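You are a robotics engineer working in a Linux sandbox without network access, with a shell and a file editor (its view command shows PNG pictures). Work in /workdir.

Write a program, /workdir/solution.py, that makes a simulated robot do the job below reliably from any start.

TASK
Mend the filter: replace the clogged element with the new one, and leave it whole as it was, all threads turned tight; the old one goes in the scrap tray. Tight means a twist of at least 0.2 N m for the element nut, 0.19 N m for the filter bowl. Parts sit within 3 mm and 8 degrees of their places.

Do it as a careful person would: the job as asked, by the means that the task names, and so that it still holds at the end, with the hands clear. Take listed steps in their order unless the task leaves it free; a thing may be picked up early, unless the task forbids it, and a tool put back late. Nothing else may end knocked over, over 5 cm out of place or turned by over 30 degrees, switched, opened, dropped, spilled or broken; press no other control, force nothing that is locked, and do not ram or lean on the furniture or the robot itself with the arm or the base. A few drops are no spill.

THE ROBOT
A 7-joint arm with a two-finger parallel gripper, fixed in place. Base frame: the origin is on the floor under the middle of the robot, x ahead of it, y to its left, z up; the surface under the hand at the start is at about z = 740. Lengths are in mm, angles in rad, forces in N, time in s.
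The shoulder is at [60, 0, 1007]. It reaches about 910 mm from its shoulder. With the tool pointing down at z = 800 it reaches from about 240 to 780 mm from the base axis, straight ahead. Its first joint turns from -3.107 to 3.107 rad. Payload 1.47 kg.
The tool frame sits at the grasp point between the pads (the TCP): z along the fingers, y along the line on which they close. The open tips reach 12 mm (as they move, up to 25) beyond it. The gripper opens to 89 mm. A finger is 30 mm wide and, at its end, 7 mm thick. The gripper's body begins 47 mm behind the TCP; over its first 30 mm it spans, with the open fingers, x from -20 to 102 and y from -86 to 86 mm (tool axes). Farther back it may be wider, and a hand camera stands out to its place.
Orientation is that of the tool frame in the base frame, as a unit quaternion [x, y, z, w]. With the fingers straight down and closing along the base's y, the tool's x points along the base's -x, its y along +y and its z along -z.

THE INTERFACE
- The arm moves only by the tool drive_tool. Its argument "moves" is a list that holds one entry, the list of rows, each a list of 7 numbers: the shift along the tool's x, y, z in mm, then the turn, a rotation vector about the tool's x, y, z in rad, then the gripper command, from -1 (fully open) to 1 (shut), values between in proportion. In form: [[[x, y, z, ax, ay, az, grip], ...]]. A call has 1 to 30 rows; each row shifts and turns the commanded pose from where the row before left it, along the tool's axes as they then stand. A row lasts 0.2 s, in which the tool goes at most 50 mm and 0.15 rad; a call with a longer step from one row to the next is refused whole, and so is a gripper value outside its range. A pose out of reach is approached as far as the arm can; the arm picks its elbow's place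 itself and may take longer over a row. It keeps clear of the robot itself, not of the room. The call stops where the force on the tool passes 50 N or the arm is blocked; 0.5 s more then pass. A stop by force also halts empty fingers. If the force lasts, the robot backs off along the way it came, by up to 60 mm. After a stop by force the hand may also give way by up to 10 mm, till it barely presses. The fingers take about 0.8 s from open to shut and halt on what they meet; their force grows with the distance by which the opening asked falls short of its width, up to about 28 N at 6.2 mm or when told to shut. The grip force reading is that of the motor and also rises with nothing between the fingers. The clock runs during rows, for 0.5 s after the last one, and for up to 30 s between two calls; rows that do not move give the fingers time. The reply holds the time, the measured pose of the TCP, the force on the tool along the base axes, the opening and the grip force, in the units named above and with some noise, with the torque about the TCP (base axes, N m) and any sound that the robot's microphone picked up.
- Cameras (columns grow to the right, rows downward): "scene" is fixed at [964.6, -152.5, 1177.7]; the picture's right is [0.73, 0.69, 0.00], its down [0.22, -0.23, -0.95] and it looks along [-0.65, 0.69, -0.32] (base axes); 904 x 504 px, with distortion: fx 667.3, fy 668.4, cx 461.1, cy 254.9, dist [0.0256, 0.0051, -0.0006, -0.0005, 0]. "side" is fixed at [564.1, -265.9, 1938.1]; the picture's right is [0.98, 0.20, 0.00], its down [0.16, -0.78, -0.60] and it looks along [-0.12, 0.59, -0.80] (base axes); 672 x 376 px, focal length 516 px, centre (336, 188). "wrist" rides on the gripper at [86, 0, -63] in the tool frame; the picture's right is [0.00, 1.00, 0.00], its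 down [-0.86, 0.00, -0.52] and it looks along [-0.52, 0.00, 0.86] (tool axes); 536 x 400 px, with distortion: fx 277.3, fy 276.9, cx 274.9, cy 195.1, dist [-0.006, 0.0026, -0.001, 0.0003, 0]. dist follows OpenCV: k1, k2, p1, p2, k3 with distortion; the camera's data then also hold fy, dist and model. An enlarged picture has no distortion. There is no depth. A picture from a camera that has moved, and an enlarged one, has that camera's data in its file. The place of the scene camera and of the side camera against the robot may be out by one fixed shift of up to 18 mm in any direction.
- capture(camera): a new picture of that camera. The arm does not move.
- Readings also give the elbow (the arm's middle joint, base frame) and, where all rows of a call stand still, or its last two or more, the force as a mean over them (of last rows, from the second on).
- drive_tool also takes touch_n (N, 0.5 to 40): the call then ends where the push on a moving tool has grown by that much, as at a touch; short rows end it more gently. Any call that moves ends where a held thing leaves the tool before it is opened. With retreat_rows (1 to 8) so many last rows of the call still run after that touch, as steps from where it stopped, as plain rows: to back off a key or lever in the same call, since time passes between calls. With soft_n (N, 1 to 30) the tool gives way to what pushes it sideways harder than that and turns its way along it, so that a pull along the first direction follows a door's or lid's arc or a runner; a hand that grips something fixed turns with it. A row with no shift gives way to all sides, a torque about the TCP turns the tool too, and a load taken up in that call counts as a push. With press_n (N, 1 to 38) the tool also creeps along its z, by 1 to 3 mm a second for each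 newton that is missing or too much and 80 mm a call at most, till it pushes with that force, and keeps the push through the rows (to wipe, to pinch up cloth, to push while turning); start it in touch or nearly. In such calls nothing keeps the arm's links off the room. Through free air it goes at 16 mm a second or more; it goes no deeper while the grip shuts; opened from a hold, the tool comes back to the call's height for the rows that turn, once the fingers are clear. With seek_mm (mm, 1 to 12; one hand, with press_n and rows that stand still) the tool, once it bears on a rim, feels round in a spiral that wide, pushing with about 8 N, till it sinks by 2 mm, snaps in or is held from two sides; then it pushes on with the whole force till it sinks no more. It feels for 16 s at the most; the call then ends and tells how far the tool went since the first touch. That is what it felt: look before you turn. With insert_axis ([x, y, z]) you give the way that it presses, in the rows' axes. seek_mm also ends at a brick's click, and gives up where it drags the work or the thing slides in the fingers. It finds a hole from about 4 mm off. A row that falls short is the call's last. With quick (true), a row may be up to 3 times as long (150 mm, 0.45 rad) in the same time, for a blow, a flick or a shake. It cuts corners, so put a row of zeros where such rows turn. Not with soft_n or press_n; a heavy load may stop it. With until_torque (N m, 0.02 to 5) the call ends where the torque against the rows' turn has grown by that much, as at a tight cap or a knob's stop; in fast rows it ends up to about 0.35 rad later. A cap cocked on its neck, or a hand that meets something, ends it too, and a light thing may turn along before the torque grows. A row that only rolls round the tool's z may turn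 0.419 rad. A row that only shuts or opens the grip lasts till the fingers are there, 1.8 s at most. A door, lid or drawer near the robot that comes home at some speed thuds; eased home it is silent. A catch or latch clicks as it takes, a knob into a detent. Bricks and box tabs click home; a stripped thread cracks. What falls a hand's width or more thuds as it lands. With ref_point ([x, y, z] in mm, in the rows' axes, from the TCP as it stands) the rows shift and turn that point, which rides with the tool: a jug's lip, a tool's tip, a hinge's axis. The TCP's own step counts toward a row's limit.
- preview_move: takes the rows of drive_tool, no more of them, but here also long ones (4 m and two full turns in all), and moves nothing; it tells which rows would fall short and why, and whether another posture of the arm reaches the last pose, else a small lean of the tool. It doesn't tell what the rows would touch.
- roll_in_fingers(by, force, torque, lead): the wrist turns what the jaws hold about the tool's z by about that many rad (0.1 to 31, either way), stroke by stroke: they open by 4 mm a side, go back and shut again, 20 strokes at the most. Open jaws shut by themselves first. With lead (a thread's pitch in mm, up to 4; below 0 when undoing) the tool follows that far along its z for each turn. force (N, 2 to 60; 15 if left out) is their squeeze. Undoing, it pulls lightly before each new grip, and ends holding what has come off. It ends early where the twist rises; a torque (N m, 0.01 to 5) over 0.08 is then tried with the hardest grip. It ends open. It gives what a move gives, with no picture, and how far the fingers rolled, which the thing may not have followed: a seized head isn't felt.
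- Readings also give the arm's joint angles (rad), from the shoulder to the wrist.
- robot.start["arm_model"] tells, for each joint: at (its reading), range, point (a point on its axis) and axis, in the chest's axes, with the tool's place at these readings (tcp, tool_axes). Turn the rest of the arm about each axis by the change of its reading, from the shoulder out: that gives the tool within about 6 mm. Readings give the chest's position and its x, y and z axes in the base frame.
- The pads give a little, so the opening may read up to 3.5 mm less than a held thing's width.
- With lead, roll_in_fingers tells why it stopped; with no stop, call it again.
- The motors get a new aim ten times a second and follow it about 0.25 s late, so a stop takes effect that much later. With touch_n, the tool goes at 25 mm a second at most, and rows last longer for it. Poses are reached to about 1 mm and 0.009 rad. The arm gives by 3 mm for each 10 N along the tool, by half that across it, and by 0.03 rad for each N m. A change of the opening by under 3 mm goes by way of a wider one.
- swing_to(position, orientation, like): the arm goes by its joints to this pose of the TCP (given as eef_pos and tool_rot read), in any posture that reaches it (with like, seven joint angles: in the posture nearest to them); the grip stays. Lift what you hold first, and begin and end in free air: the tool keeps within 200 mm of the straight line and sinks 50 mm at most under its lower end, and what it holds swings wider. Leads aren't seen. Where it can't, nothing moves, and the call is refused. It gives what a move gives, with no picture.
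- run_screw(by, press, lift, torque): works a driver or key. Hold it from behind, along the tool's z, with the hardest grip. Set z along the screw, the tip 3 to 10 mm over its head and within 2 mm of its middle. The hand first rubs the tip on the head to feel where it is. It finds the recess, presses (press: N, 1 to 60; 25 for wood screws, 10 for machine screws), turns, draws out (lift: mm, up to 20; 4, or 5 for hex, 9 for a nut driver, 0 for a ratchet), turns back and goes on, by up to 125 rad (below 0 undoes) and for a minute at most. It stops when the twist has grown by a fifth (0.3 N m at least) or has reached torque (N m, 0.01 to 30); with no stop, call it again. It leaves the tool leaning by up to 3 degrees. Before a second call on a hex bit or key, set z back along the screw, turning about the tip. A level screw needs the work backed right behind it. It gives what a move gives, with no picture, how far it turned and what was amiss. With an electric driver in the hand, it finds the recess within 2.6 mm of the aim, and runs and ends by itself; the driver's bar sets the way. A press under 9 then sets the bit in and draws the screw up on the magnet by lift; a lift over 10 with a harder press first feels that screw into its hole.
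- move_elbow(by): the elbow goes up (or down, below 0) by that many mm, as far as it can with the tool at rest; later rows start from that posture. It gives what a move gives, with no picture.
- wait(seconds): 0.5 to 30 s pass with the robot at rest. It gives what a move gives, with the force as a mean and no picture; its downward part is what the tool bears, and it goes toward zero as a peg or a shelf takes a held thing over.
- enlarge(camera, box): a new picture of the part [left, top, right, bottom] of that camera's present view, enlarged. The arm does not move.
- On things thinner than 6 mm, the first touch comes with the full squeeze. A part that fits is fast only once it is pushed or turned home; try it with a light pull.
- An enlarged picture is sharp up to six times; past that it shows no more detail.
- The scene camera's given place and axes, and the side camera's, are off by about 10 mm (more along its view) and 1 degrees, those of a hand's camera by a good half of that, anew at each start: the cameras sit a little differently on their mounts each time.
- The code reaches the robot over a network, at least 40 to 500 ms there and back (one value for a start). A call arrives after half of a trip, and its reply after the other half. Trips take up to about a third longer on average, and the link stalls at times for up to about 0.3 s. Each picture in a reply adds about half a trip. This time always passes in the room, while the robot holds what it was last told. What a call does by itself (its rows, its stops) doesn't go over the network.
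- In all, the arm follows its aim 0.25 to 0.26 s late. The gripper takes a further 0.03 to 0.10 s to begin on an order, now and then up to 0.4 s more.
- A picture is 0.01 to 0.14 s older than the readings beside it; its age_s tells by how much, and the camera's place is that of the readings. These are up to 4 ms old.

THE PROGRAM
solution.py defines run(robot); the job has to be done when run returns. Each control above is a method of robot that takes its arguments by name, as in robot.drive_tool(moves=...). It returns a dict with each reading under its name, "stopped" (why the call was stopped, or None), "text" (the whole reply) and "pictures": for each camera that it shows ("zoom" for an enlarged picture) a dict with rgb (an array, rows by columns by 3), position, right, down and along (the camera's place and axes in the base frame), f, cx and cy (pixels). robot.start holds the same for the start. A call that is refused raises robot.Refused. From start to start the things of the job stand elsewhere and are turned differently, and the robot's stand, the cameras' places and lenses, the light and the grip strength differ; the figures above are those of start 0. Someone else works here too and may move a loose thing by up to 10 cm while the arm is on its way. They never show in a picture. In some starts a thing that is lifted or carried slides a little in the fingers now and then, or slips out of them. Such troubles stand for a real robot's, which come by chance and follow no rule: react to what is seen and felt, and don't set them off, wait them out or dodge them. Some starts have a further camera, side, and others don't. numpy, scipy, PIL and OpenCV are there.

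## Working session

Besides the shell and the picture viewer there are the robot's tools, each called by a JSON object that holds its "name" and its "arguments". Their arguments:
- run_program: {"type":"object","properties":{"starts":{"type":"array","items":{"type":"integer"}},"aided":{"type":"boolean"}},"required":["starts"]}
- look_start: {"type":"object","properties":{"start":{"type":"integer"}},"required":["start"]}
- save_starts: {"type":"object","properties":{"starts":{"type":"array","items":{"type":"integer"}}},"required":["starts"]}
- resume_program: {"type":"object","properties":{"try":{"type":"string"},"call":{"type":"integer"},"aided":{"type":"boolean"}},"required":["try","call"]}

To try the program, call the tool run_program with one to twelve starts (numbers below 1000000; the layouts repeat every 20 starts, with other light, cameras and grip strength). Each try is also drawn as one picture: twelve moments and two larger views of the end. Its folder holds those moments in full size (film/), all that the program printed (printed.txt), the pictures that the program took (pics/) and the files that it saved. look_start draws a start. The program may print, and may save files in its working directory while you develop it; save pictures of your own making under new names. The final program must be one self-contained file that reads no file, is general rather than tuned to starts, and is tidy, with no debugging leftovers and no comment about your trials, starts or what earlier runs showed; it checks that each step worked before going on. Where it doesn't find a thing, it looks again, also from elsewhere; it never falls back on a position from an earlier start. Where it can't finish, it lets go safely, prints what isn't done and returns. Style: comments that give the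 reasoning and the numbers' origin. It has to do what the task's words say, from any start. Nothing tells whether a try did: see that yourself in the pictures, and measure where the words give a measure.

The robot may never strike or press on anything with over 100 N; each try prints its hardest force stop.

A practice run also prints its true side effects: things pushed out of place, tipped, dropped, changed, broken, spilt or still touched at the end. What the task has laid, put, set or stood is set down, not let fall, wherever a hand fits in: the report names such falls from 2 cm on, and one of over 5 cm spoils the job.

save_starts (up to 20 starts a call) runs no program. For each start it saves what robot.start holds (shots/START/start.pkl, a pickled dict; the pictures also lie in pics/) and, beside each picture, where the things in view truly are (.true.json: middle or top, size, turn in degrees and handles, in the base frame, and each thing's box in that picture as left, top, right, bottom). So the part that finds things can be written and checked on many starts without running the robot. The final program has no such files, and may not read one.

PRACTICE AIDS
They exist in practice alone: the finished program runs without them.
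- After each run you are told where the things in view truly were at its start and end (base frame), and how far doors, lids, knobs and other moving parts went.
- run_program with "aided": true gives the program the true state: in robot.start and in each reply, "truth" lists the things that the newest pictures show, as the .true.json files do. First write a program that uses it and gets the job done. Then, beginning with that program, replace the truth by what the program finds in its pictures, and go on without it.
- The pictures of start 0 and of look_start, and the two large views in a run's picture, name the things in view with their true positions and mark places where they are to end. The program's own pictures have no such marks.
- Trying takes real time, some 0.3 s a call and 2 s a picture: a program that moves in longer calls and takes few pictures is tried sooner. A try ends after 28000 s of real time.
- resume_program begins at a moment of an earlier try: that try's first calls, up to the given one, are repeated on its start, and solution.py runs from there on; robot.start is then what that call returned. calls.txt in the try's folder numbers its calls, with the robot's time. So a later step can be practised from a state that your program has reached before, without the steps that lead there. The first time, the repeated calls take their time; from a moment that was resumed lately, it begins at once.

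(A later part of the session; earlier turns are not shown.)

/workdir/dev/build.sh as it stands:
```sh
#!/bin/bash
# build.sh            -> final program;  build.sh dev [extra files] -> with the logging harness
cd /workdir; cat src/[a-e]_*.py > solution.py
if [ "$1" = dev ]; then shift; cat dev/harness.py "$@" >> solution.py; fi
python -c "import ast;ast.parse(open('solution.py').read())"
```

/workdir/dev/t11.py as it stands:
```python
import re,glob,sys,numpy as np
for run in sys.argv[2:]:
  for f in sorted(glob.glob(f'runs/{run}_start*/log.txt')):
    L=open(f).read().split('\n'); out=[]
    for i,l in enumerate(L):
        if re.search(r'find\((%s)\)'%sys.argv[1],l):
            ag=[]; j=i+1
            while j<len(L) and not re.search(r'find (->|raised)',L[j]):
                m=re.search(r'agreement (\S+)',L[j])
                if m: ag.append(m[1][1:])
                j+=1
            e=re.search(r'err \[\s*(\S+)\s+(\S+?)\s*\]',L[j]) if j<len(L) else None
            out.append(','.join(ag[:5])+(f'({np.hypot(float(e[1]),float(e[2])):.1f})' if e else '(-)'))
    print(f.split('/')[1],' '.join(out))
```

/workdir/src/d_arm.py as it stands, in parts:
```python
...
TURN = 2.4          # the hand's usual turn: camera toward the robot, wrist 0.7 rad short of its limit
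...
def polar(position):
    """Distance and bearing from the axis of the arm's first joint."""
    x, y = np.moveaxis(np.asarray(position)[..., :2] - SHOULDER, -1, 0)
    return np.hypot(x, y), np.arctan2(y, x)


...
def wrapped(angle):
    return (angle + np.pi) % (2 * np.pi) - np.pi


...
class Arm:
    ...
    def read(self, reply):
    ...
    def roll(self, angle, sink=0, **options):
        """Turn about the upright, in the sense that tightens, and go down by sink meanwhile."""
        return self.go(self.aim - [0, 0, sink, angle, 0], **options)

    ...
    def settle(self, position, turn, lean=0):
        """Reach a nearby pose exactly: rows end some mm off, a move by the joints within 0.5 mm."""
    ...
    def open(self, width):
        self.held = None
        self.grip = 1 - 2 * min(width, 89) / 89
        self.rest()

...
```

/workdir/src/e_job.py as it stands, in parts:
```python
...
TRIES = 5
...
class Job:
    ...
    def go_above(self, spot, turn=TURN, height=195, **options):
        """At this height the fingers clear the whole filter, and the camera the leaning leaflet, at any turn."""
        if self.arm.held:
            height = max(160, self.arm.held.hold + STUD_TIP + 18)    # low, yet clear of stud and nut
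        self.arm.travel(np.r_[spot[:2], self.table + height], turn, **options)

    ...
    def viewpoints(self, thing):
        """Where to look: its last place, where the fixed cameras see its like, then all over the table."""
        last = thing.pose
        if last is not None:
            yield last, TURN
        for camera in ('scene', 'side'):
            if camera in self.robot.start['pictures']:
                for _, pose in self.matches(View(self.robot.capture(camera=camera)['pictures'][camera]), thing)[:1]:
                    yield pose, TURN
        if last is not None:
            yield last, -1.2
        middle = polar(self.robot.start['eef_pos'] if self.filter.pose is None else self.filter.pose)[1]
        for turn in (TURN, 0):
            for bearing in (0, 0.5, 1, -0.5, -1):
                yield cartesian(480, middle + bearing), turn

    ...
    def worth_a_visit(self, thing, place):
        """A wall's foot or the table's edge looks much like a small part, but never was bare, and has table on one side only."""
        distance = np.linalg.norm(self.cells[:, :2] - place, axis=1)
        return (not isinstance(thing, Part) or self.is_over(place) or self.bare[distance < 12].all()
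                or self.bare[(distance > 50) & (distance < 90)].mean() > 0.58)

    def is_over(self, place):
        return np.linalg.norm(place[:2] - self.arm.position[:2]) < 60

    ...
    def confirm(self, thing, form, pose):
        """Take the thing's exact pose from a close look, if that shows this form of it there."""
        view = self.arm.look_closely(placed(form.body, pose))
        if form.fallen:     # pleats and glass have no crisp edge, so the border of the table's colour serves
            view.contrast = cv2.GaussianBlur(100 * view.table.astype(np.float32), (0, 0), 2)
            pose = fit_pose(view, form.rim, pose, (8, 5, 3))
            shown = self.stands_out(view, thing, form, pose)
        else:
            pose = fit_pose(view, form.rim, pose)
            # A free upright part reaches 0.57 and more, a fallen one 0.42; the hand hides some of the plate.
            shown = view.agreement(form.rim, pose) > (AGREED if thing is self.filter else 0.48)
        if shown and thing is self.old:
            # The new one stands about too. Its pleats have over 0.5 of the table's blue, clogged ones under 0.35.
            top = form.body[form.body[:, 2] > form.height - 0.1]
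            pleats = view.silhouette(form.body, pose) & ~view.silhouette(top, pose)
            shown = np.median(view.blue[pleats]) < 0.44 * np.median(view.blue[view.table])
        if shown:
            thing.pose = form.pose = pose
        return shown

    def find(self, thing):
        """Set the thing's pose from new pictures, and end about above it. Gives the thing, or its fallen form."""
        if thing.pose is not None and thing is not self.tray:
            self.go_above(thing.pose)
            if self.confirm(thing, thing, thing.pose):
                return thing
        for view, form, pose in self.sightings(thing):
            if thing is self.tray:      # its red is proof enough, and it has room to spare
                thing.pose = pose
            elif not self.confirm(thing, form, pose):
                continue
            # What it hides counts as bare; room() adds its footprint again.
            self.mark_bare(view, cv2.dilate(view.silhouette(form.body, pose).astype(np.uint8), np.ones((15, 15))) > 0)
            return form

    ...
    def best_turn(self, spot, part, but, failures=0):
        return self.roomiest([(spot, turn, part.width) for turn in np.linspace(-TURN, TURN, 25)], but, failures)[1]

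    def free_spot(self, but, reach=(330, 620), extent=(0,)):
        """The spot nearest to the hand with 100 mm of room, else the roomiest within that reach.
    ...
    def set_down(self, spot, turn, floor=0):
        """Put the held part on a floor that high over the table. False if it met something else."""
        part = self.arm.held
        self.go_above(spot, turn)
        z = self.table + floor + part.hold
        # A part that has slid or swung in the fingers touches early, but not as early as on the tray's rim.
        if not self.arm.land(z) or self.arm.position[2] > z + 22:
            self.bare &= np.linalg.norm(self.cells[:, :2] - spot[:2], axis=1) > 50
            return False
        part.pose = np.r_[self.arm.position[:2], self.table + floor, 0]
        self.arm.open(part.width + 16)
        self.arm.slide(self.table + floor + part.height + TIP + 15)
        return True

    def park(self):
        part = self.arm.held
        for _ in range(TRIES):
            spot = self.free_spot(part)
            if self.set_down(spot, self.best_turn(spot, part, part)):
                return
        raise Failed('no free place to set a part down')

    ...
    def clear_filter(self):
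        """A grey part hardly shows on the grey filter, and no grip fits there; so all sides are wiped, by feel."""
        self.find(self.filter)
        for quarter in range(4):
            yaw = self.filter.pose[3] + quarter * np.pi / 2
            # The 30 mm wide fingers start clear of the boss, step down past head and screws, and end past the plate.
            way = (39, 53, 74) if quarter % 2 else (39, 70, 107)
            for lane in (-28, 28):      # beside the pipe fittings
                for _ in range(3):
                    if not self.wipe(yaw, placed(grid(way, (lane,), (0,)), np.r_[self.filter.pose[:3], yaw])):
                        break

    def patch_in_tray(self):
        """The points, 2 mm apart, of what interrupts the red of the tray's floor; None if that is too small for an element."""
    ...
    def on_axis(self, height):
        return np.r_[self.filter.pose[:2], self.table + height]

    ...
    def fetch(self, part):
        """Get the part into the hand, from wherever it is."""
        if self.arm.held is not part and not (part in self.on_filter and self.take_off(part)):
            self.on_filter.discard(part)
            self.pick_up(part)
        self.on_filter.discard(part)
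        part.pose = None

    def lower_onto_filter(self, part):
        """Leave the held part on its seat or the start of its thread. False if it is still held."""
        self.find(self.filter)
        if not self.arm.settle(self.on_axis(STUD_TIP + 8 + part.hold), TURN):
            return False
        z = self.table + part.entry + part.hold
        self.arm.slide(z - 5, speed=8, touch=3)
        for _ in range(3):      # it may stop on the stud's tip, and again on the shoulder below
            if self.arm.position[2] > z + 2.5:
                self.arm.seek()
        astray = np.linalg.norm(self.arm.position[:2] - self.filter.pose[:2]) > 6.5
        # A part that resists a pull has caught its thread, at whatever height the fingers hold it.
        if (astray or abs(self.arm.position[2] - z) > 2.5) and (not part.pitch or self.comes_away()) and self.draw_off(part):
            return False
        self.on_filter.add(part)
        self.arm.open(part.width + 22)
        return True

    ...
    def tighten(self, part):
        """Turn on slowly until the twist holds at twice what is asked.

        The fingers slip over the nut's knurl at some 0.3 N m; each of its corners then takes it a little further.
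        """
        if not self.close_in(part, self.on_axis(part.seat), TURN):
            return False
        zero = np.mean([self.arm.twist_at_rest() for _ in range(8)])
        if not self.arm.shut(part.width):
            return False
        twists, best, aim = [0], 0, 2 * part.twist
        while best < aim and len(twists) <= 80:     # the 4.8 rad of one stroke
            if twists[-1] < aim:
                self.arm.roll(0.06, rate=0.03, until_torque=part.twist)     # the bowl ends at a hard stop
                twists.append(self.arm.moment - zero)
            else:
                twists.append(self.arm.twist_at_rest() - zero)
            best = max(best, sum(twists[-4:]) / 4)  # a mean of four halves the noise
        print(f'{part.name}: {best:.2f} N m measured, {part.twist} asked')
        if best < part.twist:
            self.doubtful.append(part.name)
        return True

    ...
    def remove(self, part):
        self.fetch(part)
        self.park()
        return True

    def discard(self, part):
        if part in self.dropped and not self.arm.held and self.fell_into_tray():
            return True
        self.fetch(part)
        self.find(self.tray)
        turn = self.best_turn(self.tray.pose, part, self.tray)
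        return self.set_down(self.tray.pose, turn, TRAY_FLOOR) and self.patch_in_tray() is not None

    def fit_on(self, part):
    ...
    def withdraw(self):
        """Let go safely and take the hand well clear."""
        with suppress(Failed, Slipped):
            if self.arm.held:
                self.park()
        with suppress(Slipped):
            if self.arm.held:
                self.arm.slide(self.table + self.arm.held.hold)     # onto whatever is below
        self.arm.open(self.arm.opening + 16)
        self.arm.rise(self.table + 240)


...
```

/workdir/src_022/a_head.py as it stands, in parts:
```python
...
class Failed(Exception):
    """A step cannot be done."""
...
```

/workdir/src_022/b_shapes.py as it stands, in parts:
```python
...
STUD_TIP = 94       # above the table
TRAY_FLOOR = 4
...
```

View /workdir/dev/m1.png

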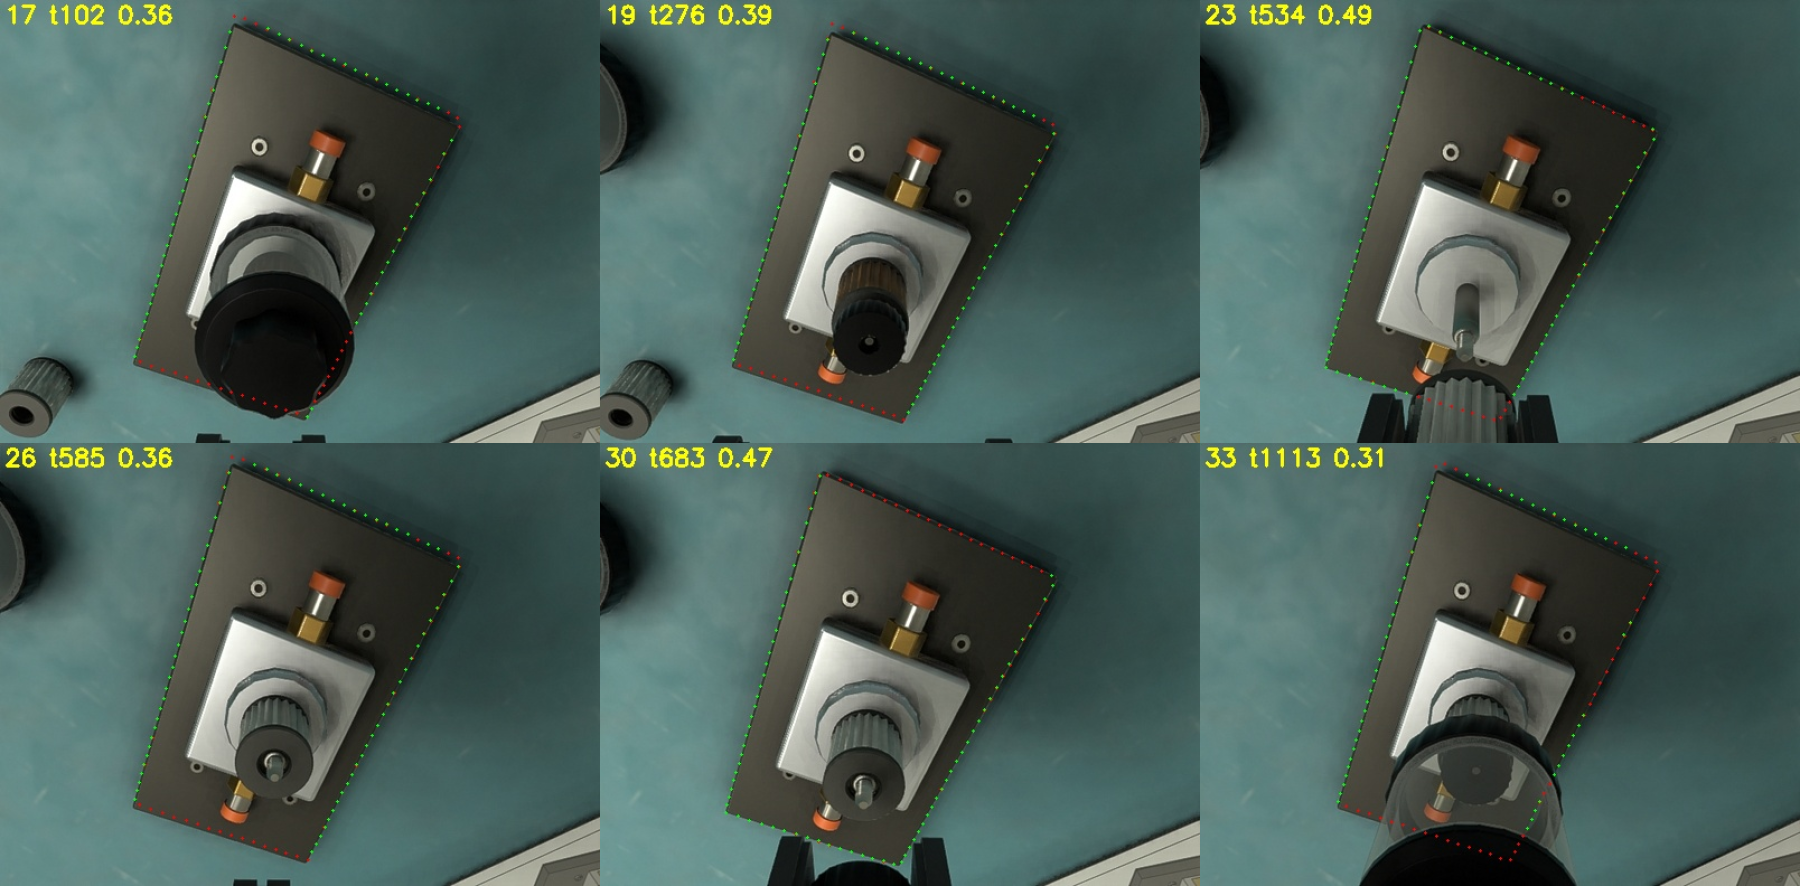

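View /workdir/dev/m.png

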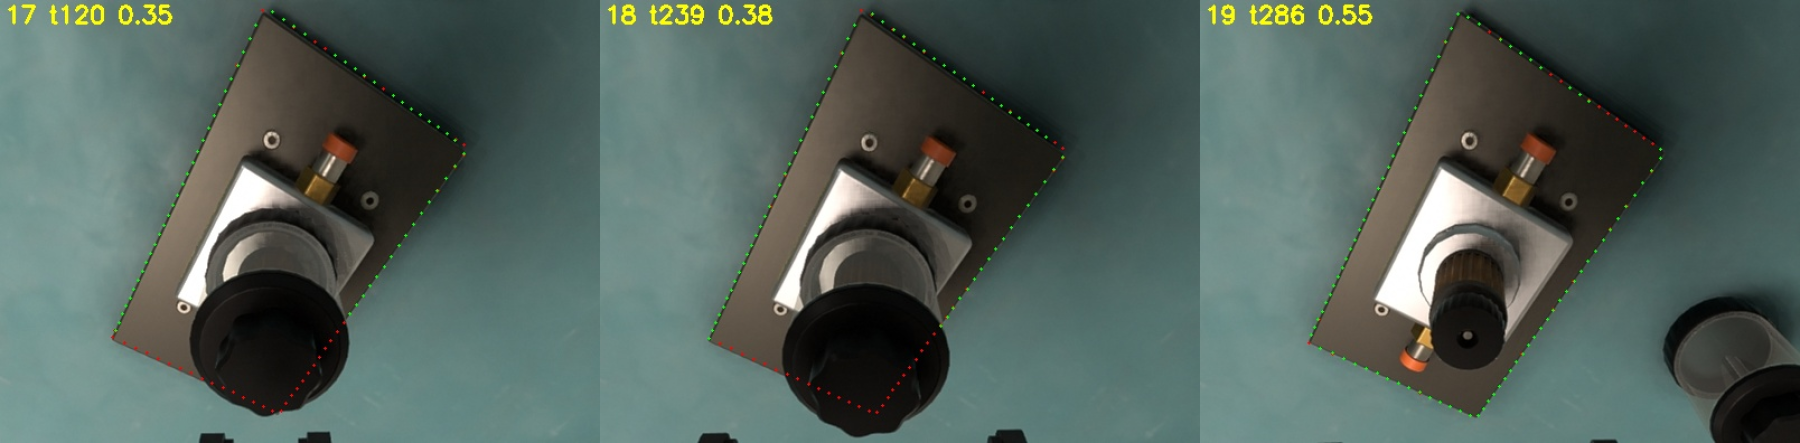

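```bash
cd /workdir; cat dev/x8.py; cp -r src src_027; python - <<'E'
import re
p='src/e_job.py'; s=open(p).read()
def rep(a,b,n=1):
    global s
    assert s.count(a)==n,(a,s.count(a))
    s=s.replace(a,b)
rep('''            yield last, TURN
        for camera in''','''            yield last, TURN
        self.park()     # a part that slipped out beyond the table's edge would be lost
        for camera in''')
rep('''        distance = np.linalg.norm(self.cells[:, :2] - place, axis=1)
        return (not isinstance(thing, Part) or self.is_over(place) or self.bare[distance < 12].all()
                or self.bare[(distance > 50) & (distance < 90)].mean() > 0.58)
''','''        if thing is self.filter and thing.pose is not None:
            # Nobody moves it by more than 10 cm; the leaflet, whose corners look like the plate's, is further off.
            return np.linalg.norm(place - thing.pose[:2]) < 130
        distance = np.linalg.norm(self.cells[:, :2] - place, axis=1)
        return (not isinstance(thing, Part) or self.is_over(place) or self.bare[distance < 12].all()
                or self.bare[(distance > 50) & (distance < 90)].mean() > 0.58)
''')
rep('''        """Take the thing's exact pose from a close look, if that shows this form of it there."""
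''','''        """Take the thing's exact pose from a close look, if that shows this form of it there."""
        if thing is self.filter:    # from across the plate both its short edges show, and hide their own shadows
            self.go_above(pose, 1.2 + wrapped(2 * (pose[3] + np.pi / 2 - polar(pose)[1] - 1.2)) / 2)
''')
rep('''            self.go_above(thing.pose)
            if self.confirm''','''            if thing is not self.filter:
                self.go_above(thing.pose)
            if self.confirm''')
rep('''        part = self.arm.held
        for _ in range(TRIES):
            spot = self.free_spot(part)
            if self.set_down(spot, self.best_turn(spot, part, part)):
                return
        raise Failed('no free place to set a part down')
''','''        """Stand the held part, if there is one, on a free spot of the table."""
        for _ in range(TRIES):
            if self.arm.held:
                spot = self.free_spot(self.arm.held)
                self.set_down(spot, self.best_turn(spot, self.arm.held, self.arm.held))
        if self.arm.held:
            raise Failed('no free place to set a part down')
''')
rep('''        self.find(self.filter)
        if not self.arm.settle(self.on_axis(STUD_TIP + 8 + part.hold), TURN):
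''','''        if not self.arm.settle(self.on_axis(STUD_TIP + 8 + part.hold), TURN):
''')
rep('''        self.fetch(part)
        if not self.lower_onto_filter(part):
''','''        self.fetch(part)
        self.find(self.filter)
        if not (self.arm.held and self.lower_onto_filter(part)):
''')
rep('''        return self.set_down(self.tray.pose, turn, TRAY_FLOOR) and self.patch_in_tray() is not None
''','''        return self.arm.held and self.set_down(self.tray.pose, turn, TRAY_FLOOR) and self.patch_in_tray() is not None
''')
rep('''        with suppress(Failed, Slipped):
            if self.arm.held:
                self.park()
''','''        with suppress(Failed, Slipped):
            self.park()
''')
rep('''len(twists) <= 80:     # the 4.8 rad of one stroke''','''len(twists) <= 120:    # no further than the 4.8 rad of one stroke''')
rep('''                self.arm.roll(0.06, rate=0.03, until_torque=part.twist)     # the bowl ends at a hard stop
''','''                # The bowl ends at a hard stop, where a step of 0.02 rad adds 0.2 N m.
                self.arm.roll(0.04 if part is self.nut else 0.02, rate=0.03)
''')
open(p,'w').write(s)
E
grep -n "def settle" -A14 src/d_arm.py | head -3
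```

```text
def _experiment(robot):
    job = Job(robot); arm = job.arm; T = _S['truth']; part = job.nut
    h = [t for t in robot.start['truth'] if t['name'] == 'filter head'][0]['centre']
    mode = {(601, -72): 0, (567, -2): 1, (418, -68): 2, (396, 366): 3, (363, 591): 1, (466, 45): 0, (414, 400): 2, (366, 501): 3, (581, 37): 2, (587, 137): 1, (307, 389): 0, (330, 429): 3}
    mode = min(mode.items(), key=lambda m: np.hypot(m[0][0] - h[0], m[0][1] - h[1]))[1]
    job.survey()
    if mode == 3: part = job.bowl
    else: job.attempt(job.remove, job.bowl)
    job.find(job.filter); job.feel(part); job.close_in(part, job.on_axis(part.seat + 0.7), TURN)
    def yaw():
        r = robot.capture(camera='wrist'); return T['filter head']['yaw'] - T[part.name]['yaw']
    y0 = yaw()
    def st(tag): _log('ST', mode, tag, 'past', (yaw() - y0 + 180) % 360 - 180, 'op', arm.opening, 'z', arm.position[2], 'head', T['filter head']['yaw'])
    zero = arm.twist(8); arm.shut(part.width)
    n = (15, 10, 6, 10)[mode]; tw = []
    for k in range(78):
        arm.drive([[0, 0, 0, 0, 0, 0.06 / n]] * n); arm.aim[3] -= 0.06; tw.append(arm.moment - zero)
        if k % 6 == 5 or mode == 3: st(','.join(f'{100 * t:.0f}' for t in tw[-6 if mode < 3 else -1:]))
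        if mode == 3 and np.mean(tw[-2:]) > 0.55: break
    if mode == 3:
        for k in range(8): arm.drive([np.zeros(6)]); _log('REST', arm.moment - zero)
    arm.open(part.width + 22); job.withdraw()
127:    def settle(self, position, turn, lean=0):
128-        """Reach a nearby pose exactly: rows end some mm off, a move by the joints within 0.5 mm."""
129-        if self.move(position, turn, lean, touch_n=5):
```

```bash
cd /workdir; dev/build.sh dev
```

```text
(no output)
```

{"name": "run_program", "arguments": {"starts": [79,100,102,103,104,108,109,110,111,77,112,113], "aided": true}}

```text
start 79: the program ran to its end; ended at 1337 s after 592 calls; force stops 0; side effects: none; picture: runs/028_start79/film.png
truly, at the start (base frame, mm): filter head middle [601.0, -72.0, 787.0], turned -54.0 degrees; new element middle [456.0, -96.0, 759.0], turned 41.0 degrees; element nut middle [601.0, -72.0, 829.0], turned -54.0 degrees; filter bowl middle [601.0, -72.0, 819.0], turned -54.0 degrees; clogged element middle [601.0, -72.0, 803.0], turned -54.0 degrees; scrap tray top [578.0, 239.0, 744.0], turned -90.0 degrees
truly, at the end (base frame, mm): filter head middle [600.0, -73.0, 787.0], turned -54.0 degrees; new element middle [600.0, -73.0, 803.0], turned -62.0 degrees; element nut middle [600.0, -73.0, 829.0], turned -23.0 degrees; filter bowl middle [600.0, -73.0, 819.0], turned 113.0 degrees; clogged element middle [577.0, 235.0, 763.0], turned -92.0 degrees; scrap tray top [578.0, 239.0, 744.0], turned -90.0 degrees; filter leaflet middle [881.0, -49.0, 873.0], turned -75.0 degrees; scrap tray middle [578.0, 239.0, 755.0], turned -90.0 degrees
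element nut: 0.37 N m measured, 0.2 asked
filter bowl: 0.38 N m measured, 0.19 asked
the filter is mended

start 100: the program ran to its end; ended at 1350 s after 596 calls; force stops 0; side effects: none; picture: runs/028_start100/film.png
truly, at the start (base frame, mm): filter head middle [307.0, 389.0, 787.0], turned -11.0 degrees; new element middle [578.0, 382.0, 759.0], turned 43.0 degrees; element nut middle [307.0, 389.0, 829.0], turned -11.0 degrees; filter bowl middle [307.0, 389.0, 819.0], turned -11.0 degrees; clogged element middle [307.0, 389.0, 803.0], turned -11.0 degrees; scrap tray top [240.0, 648.0, 744.0], turned -45.0 degrees
truly, at the end (base frame, mm): filter head middle [307.0, 391.0, 787.0], turned -12.0 degrees; new element middle [307.0, 390.0, 803.0], turned 117.0 degrees; element nut middle [307.0, 391.0, 829.0], turned 101.0 degrees; filter bowl middle [307.0, 391.0, 819.0], turned -175.0 degrees; clogged element middle [241.0, 650.0, 763.0], turned -51.0 degrees; scrap tray top [240.0, 648.0, 744.0], turned -45.0 degrees; scrap tray middle [240.0, 648.0, 755.0], turned -45.0 degrees
element nut: 0.42 N m measured, 0.2 asked
filter bowl: 0.39 N m measured, 0.19 asked
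the filter is mended

start 102: the program ran to its end; ended at 1357 s after 574 calls; force stops 0; side effects: none; picture: runs/028_start102/film.png
truly, at the start (base frame, mm): filter head middle [363.0, 590.0, 787.0], turned 3.0 degrees; new element middle [480.0, 498.0, 759.0], turned -20.0 degrees; element nut middle [363.0, 590.0, 829.0], turned 3.0 degrees; filter bowl middle [363.0, 590.0, 819.0], turned 3.0 degrees; clogged element middle [363.0, 590.0, 803.0], turned 3.0 degrees; scrap tray top [169.0, 719.0, 744.0], turned -45.0 degrees; scrap tray middle [169.0, 719.0, 755.0], turned -45.0 degrees
truly, at the end (base frame, mm): filter head middle [364.0, 591.0, 787.0], turned 3.0 degrees; new element middle [364.0, 591.0, 803.0], turned -145.0 degrees; element nut middle [364.0, 591.0, 829.0], turned -179.0 degrees; filter bowl middle [364.0, 591.0, 819.0], turned 113.0 degrees; clogged element middle [170.0, 724.0, 763.0], turned -114.0 degrees; scrap tray top [169.0, 719.0, 744.0], turned -45.0 degrees; scrap tray middle [169.0, 719.0, 755.0], turned -45.0 degrees; filter leaflet middle [572.0, 810.0, 873.0], turned -47.0 degrees
element nut: 0.37 N m measured, 0.2 asked
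filter bowl: 0.41 N m measured, 0.19 asked
the filter is mended

start 103: the program ran to its end; ended at 1160 s after 503 calls; force stops 0; side effects: none; picture: runs/028_start103/film.png
truly, at the start (base frame, mm): filter head middle [466.0, 45.0, 787.0], turned -71.0 degrees; new element middle [519.0, -120.0, 759.0], turned -152.0 degrees; element nut middle [466.0, 45.0, 829.0], turned -71.0 degrees; filter bowl middle [466.0, 45.0, 819.0], turned -71.0 degrees; clogged element middle [466.0, 45.0, 803.0], turned -71.0 degrees; scrap tray top [578.0, 239.0, 744.0], turned -90.0 degrees
truly, at the end (base frame, mm): filter head middle [465.0, 44.0, 787.0], turned -71.0 degrees; new element middle [465.0, 43.0, 803.0], turned 63.0 degrees; element nut middle [465.0, 44.0, 829.0], turned -15.0 degrees; filter bowl middle [465.0, 44.0, 819.0], turned 76.0 degrees; clogged element middle [578.0, 242.0, 763.0], turned -135.0 degrees; scrap tray top [578.0, 239.0, 744.0], turned -90.0 degrees; scrap tray middle [578.0, 239.0, 755.0], turned -90.0 degrees; filter leaflet middle [732.0, -181.0, 873.0], turned -82.0 degrees
element nut: 0.41 N m measured, 0.2 asked
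filter bowl: 0.38 N m measured, 0.19 asked
the filter is mended

start 104: the program ran to its end; ended at 1361 s after 620 calls; force stops 0; side effects: none; picture: runs/028_start104/film.png
truly, at the start (base frame, mm): filter head middle [418.0, -68.0, 787.0], turned -83.0 degrees; new element middle [623.0, -270.0, 759.0], turned -105.0 degrees; element nut middle [418.0, -68.0, 829.0], turned -83.0 degrees; filter bowl middle [418.0, -68.0, 819.0], turned -83.0 degrees; clogged element middle [418.0, -68.0, 803.0], turned -83.0 degrees; scrap tray top [578.0, 239.0, 744.0], turned -90.0 degrees
truly, at the end (base frame, mm): filter head middle [419.0, -67.0, 787.0], turned -84.0 degrees; new element middle [419.0, -67.0, 803.0], turned 170.0 degrees; element nut middle [419.0, -67.0, 829.0], turned 150.0 degrees; filter bowl middle [419.0, -67.0, 819.0], turned 137.0 degrees; clogged element middle [578.0, 234.0, 763.0], turned -48.0 degrees; scrap tray top [578.0, 239.0, 744.0], turned -90.0 degrees; scrap tray middle [578.0, 239.0, 755.0], turned -90.0 degrees; filter leaflet middle [817.0, -144.0, 873.0], turned -103.0 degrees
element nut: 0.31 N m measured, 0.2 asked
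the filter bowl slipped out of the fingers
filter bowl: 0.40 N m measured, 0.19 asked
the filter is mended

start 108: the program ran to its end; ended at 1176 s after 525 calls; force stops 0; side effects: none; picture: runs/028_start108/film.png
truly, at the start (base frame, mm): filter head middle [602.0, -203.0, 787.0], turned -86.0 degrees; new element middle [520.0, -54.0, 759.0], turned 162.0 degrees; element nut middle [602.0, -203.0, 829.0], turned -86.0 degrees; filter bowl middle [602.0, -203.0, 819.0], turned -86.0 degrees; clogged element middle [602.0, -203.0, 803.0], turned -86.0 degrees; scrap tray top [528.0, 339.0, 744.0], turned -90.0 degrees
truly, at the end (base frame, mm): filter head middle [600.0, -203.0, 787.0], turned -86.0 degrees; new element middle [600.0, -204.0, 803.0], turned 148.0 degrees; element nut middle [600.0, -203.0, 829.0], turned -43.0 degrees; filter bowl middle [600.0, -203.0, 819.0], turned 50.0 degrees; clogged element middle [523.0, 343.0, 763.0], turned -166.0 degrees; scrap tray top [528.0, 339.0, 744.0], turned -90.0 degrees; filter leaflet middle [833.0, 120.0, 873.0], turned -88.0 degrees
element nut: 0.45 N m measured, 0.2 asked
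filter bowl: 0.39 N m measured, 0.19 asked
the filter is mended

start 109: the program ran to its end; ended at 1266 s after 583 calls; force stops 0; side effects: none; picture: runs/028_start109/film.png
truly, at the start (base frame, mm): filter head middle [421.0, 322.0, 787.0], turned -1.0 degrees; new element middle [517.0, 206.0, 759.0], turned -79.0 degrees; element nut middle [421.0, 322.0, 829.0], turned -1.0 degrees; filter bowl middle [421.0, 322.0, 819.0], turned -1.0 degrees; clogged element middle [421.0, 322.0, 803.0], turned -1.0 degrees; scrap tray top [240.0, 648.0, 744.0], turned -45.0 degrees; scrap tray middle [240.0, 648.0, 755.0], turned -45.0 degrees
truly, at the end (base frame, mm): filter head middle [421.0, 322.0, 787.0], turned -1.0 degrees; new element middle [420.0, 323.0, 803.0], turned 133.0 degrees; element nut middle [421.0, 322.0, 829.0], turned -95.0 degrees; filter bowl middle [421.0, 322.0, 819.0], turned 150.0 degrees; clogged element middle [242.0, 648.0, 763.0], turned -36.0 degrees; scrap tray top [240.0, 648.0, 744.0], turned -45.0 degrees; filter leaflet middle [688.0, 467.0, 873.0], turned -27.0 degrees; scrap tray middle [240.0, 648.0, 755.0], turned -45.0 degrees
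element nut: 0.35 N m measured, 0.2 asked
filter bowl: 0.38 N m measured, 0.19 asked
the filter is mended

start 110: the program ran to its end; ended at 1302 s after 592 calls; force stops 0; side effects: none; picture: runs/028_start110/film.png
truly, at the start (base frame, mm): filter head middle [490.0, 518.0, 787.0], turned 0.0 degrees; new element middle [643.0, 334.0, 759.0], turned -60.0 degrees; element nut middle [490.0, 518.0, 829.0], turned 0.0 degrees; filter bowl middle [490.0, 518.0, 819.0], turned 0.0 degrees; clogged element middle [490.0, 518.0, 803.0], turned 0.0 degrees; scrap tray top [346.0, 684.0, 744.0], turned -45.0 degrees
truly, at the end (base frame, mm): filter head middle [490.0, 519.0, 787.0], turned 0.0 degrees; new element middle [490.0, 520.0, 803.0], turned -5.0 degrees; element nut middle [490.0, 519.0, 829.0], turned -98.0 degrees; filter bowl middle [490.0, 519.0, 819.0], turned 43.0 degrees; clogged element middle [351.0, 690.0, 763.0], turned -127.0 degrees; scrap tray top [346.0, 684.0, 744.0], turned -45.0 degrees; scrap tray middle [346.0, 684.0, 755.0], turned -45.0 degrees; filter leaflet middle [721.0, 705.0, 873.0], turned -52.0 degrees
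element nut: 0.38 N m measured, 0.2 asked
filter bowl: 0.39 N m measured, 0.19 asked
the filter is mended

start 111: the program ran to its end; ended at 1158 s after 522 calls; force stops 0; side effects: none; picture: runs/028_start111/film.png
truly, at the start (base frame, mm): filter head middle [525.0, 388.0, 787.0], turned -24.0 degrees; new element middle [597.0, 250.0, 759.0], turned 154.0 degrees; element nut middle [525.0, 388.0, 829.0], turned -24.0 degrees; filter bowl middle [525.0, 388.0, 819.0], turned -24.0 degrees; clogged element middle [525.0, 388.0, 803.0], turned -24.0 degrees; scrap tray top [311.0, 578.0, 744.0], turned -45.0 degrees; scrap tray middle [311.0, 578.0, 755.0], turned -45.0 degrees
truly, at the end (base frame, mm): filter head middle [525.0, 387.0, 787.0], turned -24.0 degrees; new element middle [526.0, 387.0, 803.0], turned 13.0 degrees; element nut middle [525.0, 387.0, 829.0], turned 166.0 degrees; filter bowl middle [525.0, 387.0, 819.0], turned 99.0 degrees; clogged element middle [314.0, 577.0, 763.0], turned -76.0 degrees; scrap tray top [311.0, 578.0, 744.0], turned -45.0 degrees; filter leaflet middle [760.0, 493.0, 873.0], turned -59.0 degrees; scrap tray middle [311.0, 578.0, 755.0], turned -45.0 degrees
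element nut: 0.40 N m measured, 0.2 asked
filter bowl: 0.38 N m measured, 0.19 asked
the filter is mended

start 77: the program ran to its end; ended at 1202 s after 527 calls; force stops 0; side effects: none; picture: runs/028_start77/film.png
truly, at the start (base frame, mm): filter head middle [581.0, 37.0, 787.0], turned -80.0 degrees; new element middle [561.0, -143.0, 759.0], turned 105.0 degrees; element nut middle [581.0, 37.0, 829.0], turned -80.0 degrees; filter bowl middle [581.0, 37.0, 819.0], turned -80.0 degrees; clogged element middle [581.0, 37.0, 803.0], turned -80.0 degrees; scrap tray top [578.0, 289.0, 744.0], turned -90.0 degrees
truly, at the end (base frame, mm): filter head middle [582.0, 37.0, 787.0], turned -80.0 degrees; new element middle [583.0, 37.0, 803.0], turned -45.0 degrees; element nut middle [582.0, 37.0, 829.0], turned -26.0 degrees; filter bowl middle [582.0, 37.0, 819.0], turned 129.0 degrees; clogged element middle [577.0, 289.0, 763.0], turned -56.0 degrees; scrap tray top [578.0, 289.0, 744.0], turned -90.0 degrees; filter leaflet middle [819.0, 93.0, 873.0], turned -75.0 degrees; scrap tray middle [578.0, 289.0, 755.0], turned -90.0 degrees
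element nut: 0.41 N m measured, 0.2 asked
filter bowl: 0.39 N m measured, 0.19 asked
the filter is mended

start 112: the program ran to its end; ended at 1343 s after 608 calls; force stops 0; side effects: none; picture: runs/028_start112/film.png
truly, at the start (base frame, mm): filter head middle [421.0, 418.0, 787.0], turned -81.0 degrees; new element middle [561.0, 214.0, 759.0], turned 92.0 degrees; element nut middle [421.0, 418.0, 829.0], turned -81.0 degrees; filter bowl middle [421.0, 418.0, 819.0], turned -81.0 degrees; clogged element middle [421.0, 418.0, 803.0], turned -81.0 degrees; scrap tray top [275.0, 613.0, 744.0], turned -45.0 degrees
truly, at the end (base frame, mm): filter head middle [421.0, 417.0, 787.0], turned -81.0 degrees; new element middle [421.0, 417.0, 803.0], turned 151.0 degrees; element nut middle [421.0, 417.0, 829.0], turned -143.0 degrees; filter bowl middle [421.0, 417.0, 819.0], turned 123.0 degrees; clogged element middle [271.0, 613.0, 763.0], turned -59.0 degrees; scrap tray top [275.0, 613.0, 744.0], turned -45.0 degrees; scrap tray middle [275.0, 613.0, 755.0], turned -45.0 degrees; filter leaflet middle [767.0, 481.0, 873.0], turned -24.0 degrees
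element nut: 0.37 N m measured, 0.2 asked
filter bowl: 0.40 N m measured, 0.19 asked
the filter is mended

start 113: the program ran to its end; ended at 1089 s after 508 calls; force stops 0; side effects: none; picture: runs/028_start113/film.png
truly, at the start (base frame, mm): filter head middle [425.0, 290.0, 787.0], turned -54.0 degrees; new element middle [511.0, 458.0, 759.0], turned 66.0 degrees; element nut middle [425.0, 290.0, 829.0], turned -54.0 degrees; filter bowl middle [425.0, 290.0, 819.0], turned -54.0 degrees; clogged element middle [425.0, 290.0, 803.0], turned -54.0 degrees; scrap tray top [275.0, 613.0, 744.0], turned -45.0 degrees; scrap tray middle [275.0, 613.0, 755.0], turned -45.0 degrees
truly, at the end (base frame, mm): filter head middle [425.0, 291.0, 787.0], turned -55.0 degrees; new element middle [425.0, 291.0, 803.0], turned 82.0 degrees; element nut middle [425.0, 291.0, 829.0], turned -10.0 degrees; filter bowl middle [425.0, 291.0, 819.0], turned 144.0 degrees; clogged element middle [271.0, 620.0, 763.0], turned -90.0 degrees; scrap tray top [275.0, 613.0, 744.0], turned -45.0 degrees; filter leaflet middle [698.0, 584.0, 873.0], turned -28.0 degrees; scrap tray middle [275.0, 613.0, 755.0], turned -45.0 degrees
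element nut: 0.41 N m measured, 0.2 asked
filter bowl: 0.38 N m measured, 0.19 asked
the filter is mended
```

```bash
cd /workdir; cp -r src src_028; python dev/t11.py filter 028; for s in 104 109 79; do grep " TW " runs/028_start$s/log.txt | awk '{printf "%d ", $3*100}'; echo; echo; done
```

```text
028_start100 .44(1.4) .44(0.8) .69(0.6) .66(1.1) .78(1.3) .88(1.2) .73(1.2) .66(0.5)
028_start102 .49(1.2) .43(1.0) .74(1.1) .68(0.3) .81(0.6) .88(0.9) .75(0.4) .69(0.7)
028_start103 .47(1.6) .44(1.6) .71(1.4) .68(0.8) .91(1.0) .83(0.9) .47(0.5) .63(1.5)
028_start104 .47(0.8) .47(1.0) .71(0.8) .71(1.4) .82(1.2) .85(1.1) .62(1.5) (-) .74(0.5) .62(0.5)
028_start108 .50(1.3) .47(1.3) .75(1.6) .68(0.6) .80(0.8) .85(0.9) .72(0.9) .66(1.5)
028_start109 .47(0.5) .47(0.7) .78(0.6) .72(0.8) .78(0.9) .88(0.5) .76(0.8) .66(1.1)
028_start110 .46(1.3) .46(0.3) .75(0.3) .72(0.6) .78(0.3) .87(0.5) .69(0.7) .64(1.3)
028_start111 .52(0.8) .48(0.9) .73(1.1) .73(1.1) .88(1.2) .88(1.4) .69(1.2) .69(0.5)
028_start112 .42(0.6) .40(0.8) .60(0.5) .57(0.4) .71(0.6) .60(0.7) .70(0.6) .57(0.8)
028_start113 .44(1.0) .36(0.6) .50(1.2) .58(0.2) .54(0.3) .56(0.6) .50(0.2) .60(0.1)
028_start77 .51(0.6) .46(0.8) .69(1.0) .72(1.1) .82(1.3) .85(1.4) .70(1.3) .63(0.5)
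028_start79 .44(0.7) .47(0.7) .73(0.5) .76(0.9) .84(1.0) .85(1.0) .70(1.1) .64(1.1)
7 11 -2 3 13 14 16 19 16 16 31 28 28 21 22 15 14 22 17 26 21 20 14 15 2 5 2 4 22 28 18 25 28 25 24 21 14 18 22 16 13 13 -3 4 -3 17 24 24 33 32 21 30 20 17 15 15 15 10 11 12 6 -2 11 23 18 33 20 19 21 23 21 15 6 18 16 10 9 11 3 16 26 30 24 25 18 25 25 22 16 17 12 8 11 8 2 0 7 31 32 32 27 22 20 17 19 16 18 19 14 12 1 -1 9 16 24 26 22 28 22 24 17 18 21 26 25 25 27 24 27 28 30 32 30 30 34 34 33 33 33 37 36 43 

13 17 4 5 10 5 13 20 23 15 19 28 6 38 37 44 24 33 18 28 24 30 21 17 17 26 11 13 12 8 4 26 30 33 37 24 40 27 37 20 19 14 24 19 11 17 20 5 7 8 36 35 33 26 28 23 25 25 14 19 24 17 12 20 14 8 24 20 38 33 30 30 24 31 26 28 15 25 11 16 2 17 8 18 32 31 40 38 27 26 30 24 25 23 13 11 11 16 20 4 18 25 31 44 30 31 28 20 31 26 13 10 20 12 13 18 -3 25 18 18 19 22 20 26 28 24 32 32 30 35 31 36 37 36 28 51 

18 8 12 14 23 20 30 26 30 30 40 30 30 25 30 23 24 15 19 16 10 3 10 3 -2 15 17 23 45 45 31 24 28 21 18 15 21 20 15 10 4 6 -12 7 17 32 37 40 28 16 31 20 22 24 16 13 18 4 11 5 13 22 32 35 20 33 26 24 27 13 19 26 11 11 5 1 3 5 22 24 34 31 37 27 30 21 21 6 20 19 10 11 8 -5 17 22 35 44 36 25 23 30 24 19 23 15 16 11 9 12 -6 13 33 39 34 32 34 35 39 
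```

View /workdir/runs/028_start104/film.png

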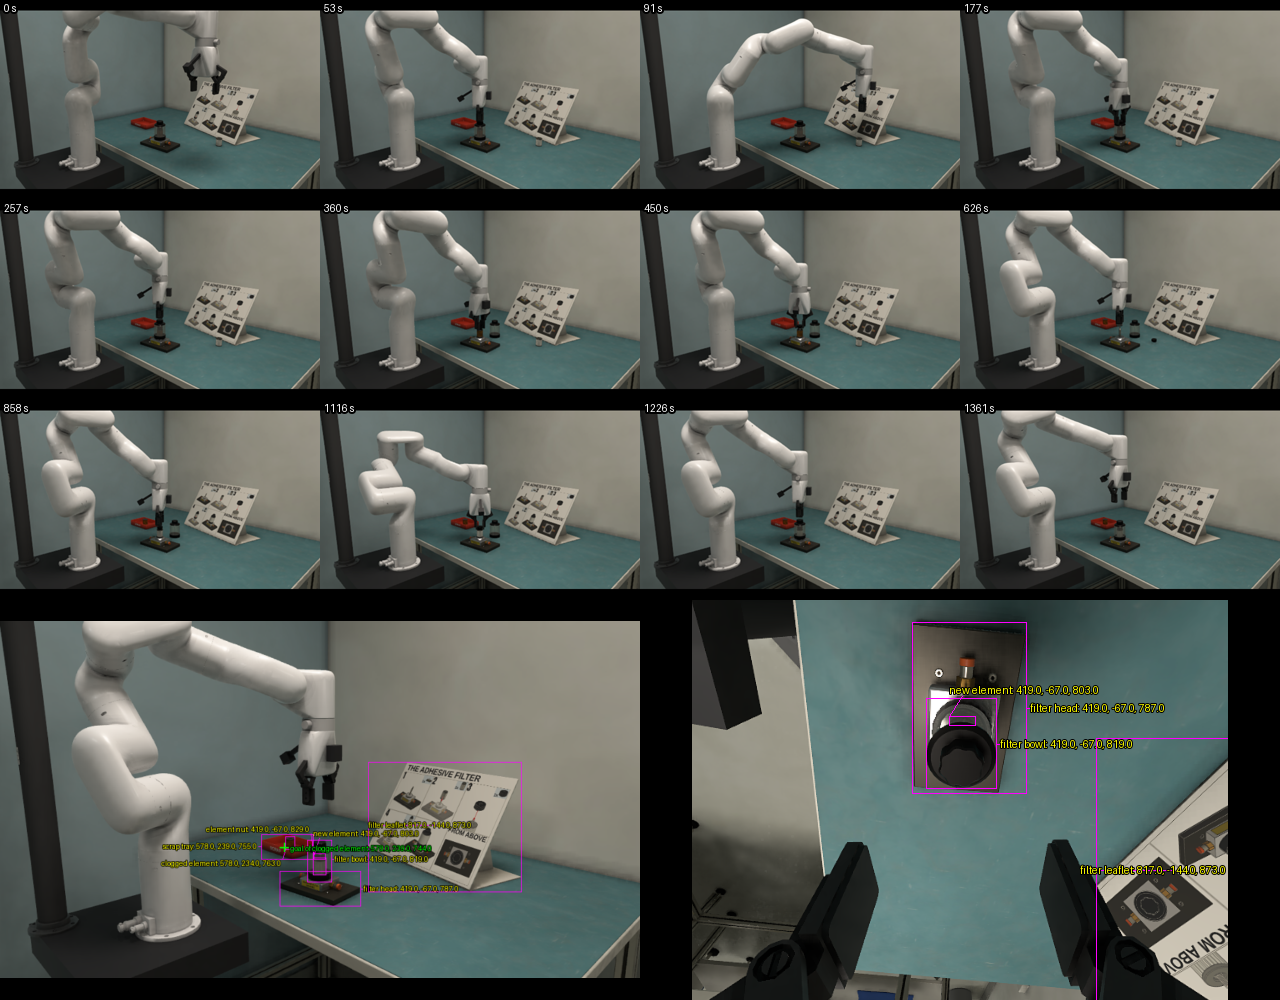

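```bash
cd /workdir; ls runs | head -8; ls runs/001_start0/pics 2>/dev/null | head -30; grep -c . runs/028_start104/log.txt; grep -n "SLIP" -B6 -A40 runs/028_start104/log.txt | cut -c1-220 | head -90
```

```text
002_start14
003_start14
004_start14
005_start14
006_start14
007_start0
007_start1
007_start2
487
399-1157.5          agreement 0.68 #29
400-1157.5        still_there(filter bowl) -> True 
401-1159.6        slide(841.00) -> False p [564.6 -29.9 840.4] aimz 841.0 M -0.03 turn 0.80 tilt [1.86 0.72] op 56.0 F [-0.1, -0.1, -0.3]
402-1161.0        shut(34) -> True p [564.7 -30.1 840.4] aimz 841.0 M 0.01 turn 0.80 tilt [ 2.59 -1.14] op 34.1 F [0.17, 0.02, -0.09]
403-1161.0      grasp -> True 
404-1161.0    find(filter)
405:1163.4      SLIP at [562.8, -29.5, 954.1]
406-1163.4      !! drive_tool stopped in row 7: the held thing left the tool; the commanded pose is now the measured one []
407:1164.6      SLIPPED [562.8 -29.6 954. ]
408:1164.6      AFTER SLIP {'filter head': ([419.0, -67.0, 787.0], 0), 'new element': ([418.0, -68.0, 803.0], 0), 'element nut': ([419.0, -67.0, 829.0], 0), 'filter bowl': ([553.0, -20.0, 785.0], 0), 'clogged element': (
409-1164.6    find raised Slipped()
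410-1164.6    take_off(filter bowl)
411-1164.6      find(filter)
412-1166.5        agreement 0.74 #30
413-1166.5      find -> filter pose [418.87 -66.47 740.     1.68] err [-0.13  0.53] true z 787.0 tilt 0
414-1172.9        settle([418.87 -66.47 909.  ], 2.40) -> True p [419.  -66.4 908.7] aimz 909.0 M -0.01 turn 2.40 tilt [-1.79  0.89] op 14.1 F [0.7, -0.2, -0.7]
415-1177.3        slide(885.00) -> False p [418.3 -66.6 884.8] aimz 885.0 M 0.03 turn 2.40 tilt [-1.79  0.89] op 14.1 F [0.7, 0.0, 0.6]
416-1179.1        slide(909.00) -> False p [418.  -65.3 908.3] aimz 909.0 M 0.0 turn 2.40 tilt [0. 0.] op 14.1 F [-0.1, -0.1, 0.6]
417-1179.1    take_off -> False 
418-1179.1    pick_up(filter bowl)
419-1179.1      find(filter bowl)
420-1182.0        agreement 0.97 #31
421-1182.0      find -> filter bowl pose [552.94 -18.88 740.     1.13] err [-0.06  1.12] true z 785.0 tilt 0
422-1182.0      roomiest([[[552.94 -18.88 740.     1.13],-2.40,34],[[552.94 -18.88 740.     1.13],-2.20,34],[[552.94 -18.88 740.     1.13],-2.00,34],[[552.94 -18.88 740.     1.13],-1.80,34]], filter bowl, 0) -> [[552.94 
423-1182.0      grasp(filter bowl, 0.60)
424-1191.8        settle([552.94 -18.88 865.  ], 0.60) -> True p [553.  -18.8 865. ] aimz 865.0 M -0.02 turn 0.60 tilt [-0.56  1.92] op 55.7 F [0.3, 0.4, 1.0]
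425-1191.8          agreement 0.60 #32
426-1191.8        still_there(filter bowl) -> True 
427-1193.9        slide(841.00) -> False p [553.1 -19.  839.5] aimz 841.0 M -0.02 turn 0.60 tilt [-0.56  1.92] op 55.7 F [0.9, -0.9, -0.2]
428-1195.2        shut(34) -> True p [553.1 -19.  839.7] aimz 841.0 M -0.01 turn 0.60 tilt [-0.56  1.92] op 33.0 F [-0.15, 0.09, 0.14]
429-1195.2      grasp -> True 
430-1195.2    find(filter)
431-1199.6      agreement 0.62 #33
432-1199.6    find -> filter pose [418.86 -66.49 740.     1.68] err [-0.14  0.51] true z 787.0 tilt 0
433-1199.6    lower_onto_filter(filter bowl)
434-1204.7      settle([418.86 -66.49 943.  ], 2.40) -> True p [418.4 -66.5 942.7] aimz 943.0 M 0.01 turn 2.40 tilt [0. 0.] op 33.0 F [-0.4, -0.5, -1.0]
435-1215.1      slide(876.00) -> True p [418.2 -66.8 880.2] aimz 880.2 M -0.01 turn 2.40 tilt [3.58 2.68] op 33.0 F [-0.59, -0.33, 0.1]
436-1216.5    lower_onto_filter -> True 
437-1216.5    screw_home(filter bowl)
438-1220.9        settle([418.86 -66.49 909.  ], 2.40) -> True p [418.7 -66.9 908.4] aimz 909.0 M 0.04 turn 2.40 tilt [3.58 2.68] op 14.3 F [-0.6, 0.1, -0.2]
439-1225.0        slide(885.00) -> True p [417.8 -66.8 894.7] aimz 894.7 M 0.01 turn 2.40 tilt [3.58 2.68] op 14.3 F [0.04, -0.26, 0.3]
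440-1226.5        slide(909.00) -> False p [418.6 -66.9 910. ] aimz 909.0 M 0.01 turn 2.40 tilt [3.58 2.68] op 14.3 F [0.7, 1.1, -0.2]
441-1226.5      feel(filter bowl) -> 39.70 
442-1229.7      settle([418.86 -66.49 904.7 ], 2.40) -> True p [419.1 -66.2 904.8] aimz 904.7 M 0.01 turn 2.40 tilt [3.58 2.68] op 55.3 F [-0.6, 0.5, -0.1]
443-1231.5      slide(880.70) -> False p [418.3 -65.7 880. ] aimz 880.7 M 0.0 turn 2.40 tilt [3.58 2.68] op 55.3 F [-0.6, 0.3, -0.2]
444-1234.9        shut(34) -> True p [418.  -66.3 880. ] aimz 880.7 M -0.01 turn 2.40 tilt [0.9  1.79] op 33.2 F [-1.34, -1.09, 0.7]
445-1245.2      stroke(filter bowl, 4.80, 0.15) -> False p [417.6 -67.6 878.5] aimz 879.2 M -0.03 turn -2.40 tilt [-3.85 -1.09] op 33.2 F [-1.2, -2.8, 0.1]
446-1247.5        slide(883.00) -> True p [417.6 -67.5 878.5] aimz 878.5 M 0.0 turn -2.40 tilt [-3.85 -1.1 ] op 33.2 F [0.07, -2.99, -0.04]
447-1248.5      comes_away() -> False p [417.6 -67.5 878.5] aimz 879.2 M 0.03 turn -2.40 tilt [-1.38 -2.47] op 33.2 F [0.9, -4.7, 0.1]
448-1254.7        shut(34) -> True p [418.5 -66.7 879.6] aimz 879.2 M -0.04 turn 2.40 tilt [0. 0.] op 33.7 F [-0.85, -0.64, 0.3]
```

```bash
cd /workdir; cat > dev/x9.py <<'E'

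def _experiment(robot):
    job = Job(robot)
    for cam in ('scene',):
        r = robot.capture(camera=cam)
        for t in r['truth']:
            if 'leaflet' in t['name']:
                print(t); b = t.get('box') 
                if isinstance(b, dict): b = b[cam]
                robot.enlarge(camera=cam, box=[int(x) for x in b])
                l, u, rr, d = b
                for bb in ([l, u, (l + rr) / 2 + 10, (u + d) / 2 + 10], [(l + rr) / 2 - 10, u, rr, (u + d) / 2 + 10], [l, (u + d) / 2 - 10, (l + rr) / 2 + 10, d], [(l + rr) / 2 - 10, (u + d) / 2 - 10, rr, d]):
                    robot.enlarge(camera=cam, box=[int(x) for x in bb])
E
dev/build.sh dev dev/x9.py
```

```text
(no output)
```

{"name": "run_program", "arguments": {"starts": [104], "aided": true}}

```text
start 104: the program ran to its end; ended at 0 s after 1 calls; force stops 0; side effects: none; picture: runs/029_start104/film.png
truly, at the start (base frame, mm): filter head middle [418.0, -68.0, 787.0], turned -83.0 degrees; new element middle [623.0, -270.0, 759.0], turned -105.0 degrees; element nut middle [418.0, -68.0, 829.0], turned -83.0 degrees; filter bowl middle [418.0, -68.0, 819.0], turned -83.0 degrees; clogged element middle [418.0, -68.0, 803.0], turned -83.0 degrees; scrap tray top [578.0, 239.0, 744.0], turned -90.0 degrees
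truly, at the end (base frame, mm): filter head middle [418.0, -68.0, 787.0], turned -83.0 degrees; new element middle [623.0, -270.0, 759.0], turned -105.0 degrees; element nut middle [418.0, -68.0, 829.0], turned -83.0 degrees; filter bowl middle [418.0, -68.0, 819.0], turned -83.0 degrees; clogged element middle [418.0, -68.0, 803.0], turned -83.0 degrees; scrap tray top [578.0, 239.0, 744.0], turned -90.0 degrees
```

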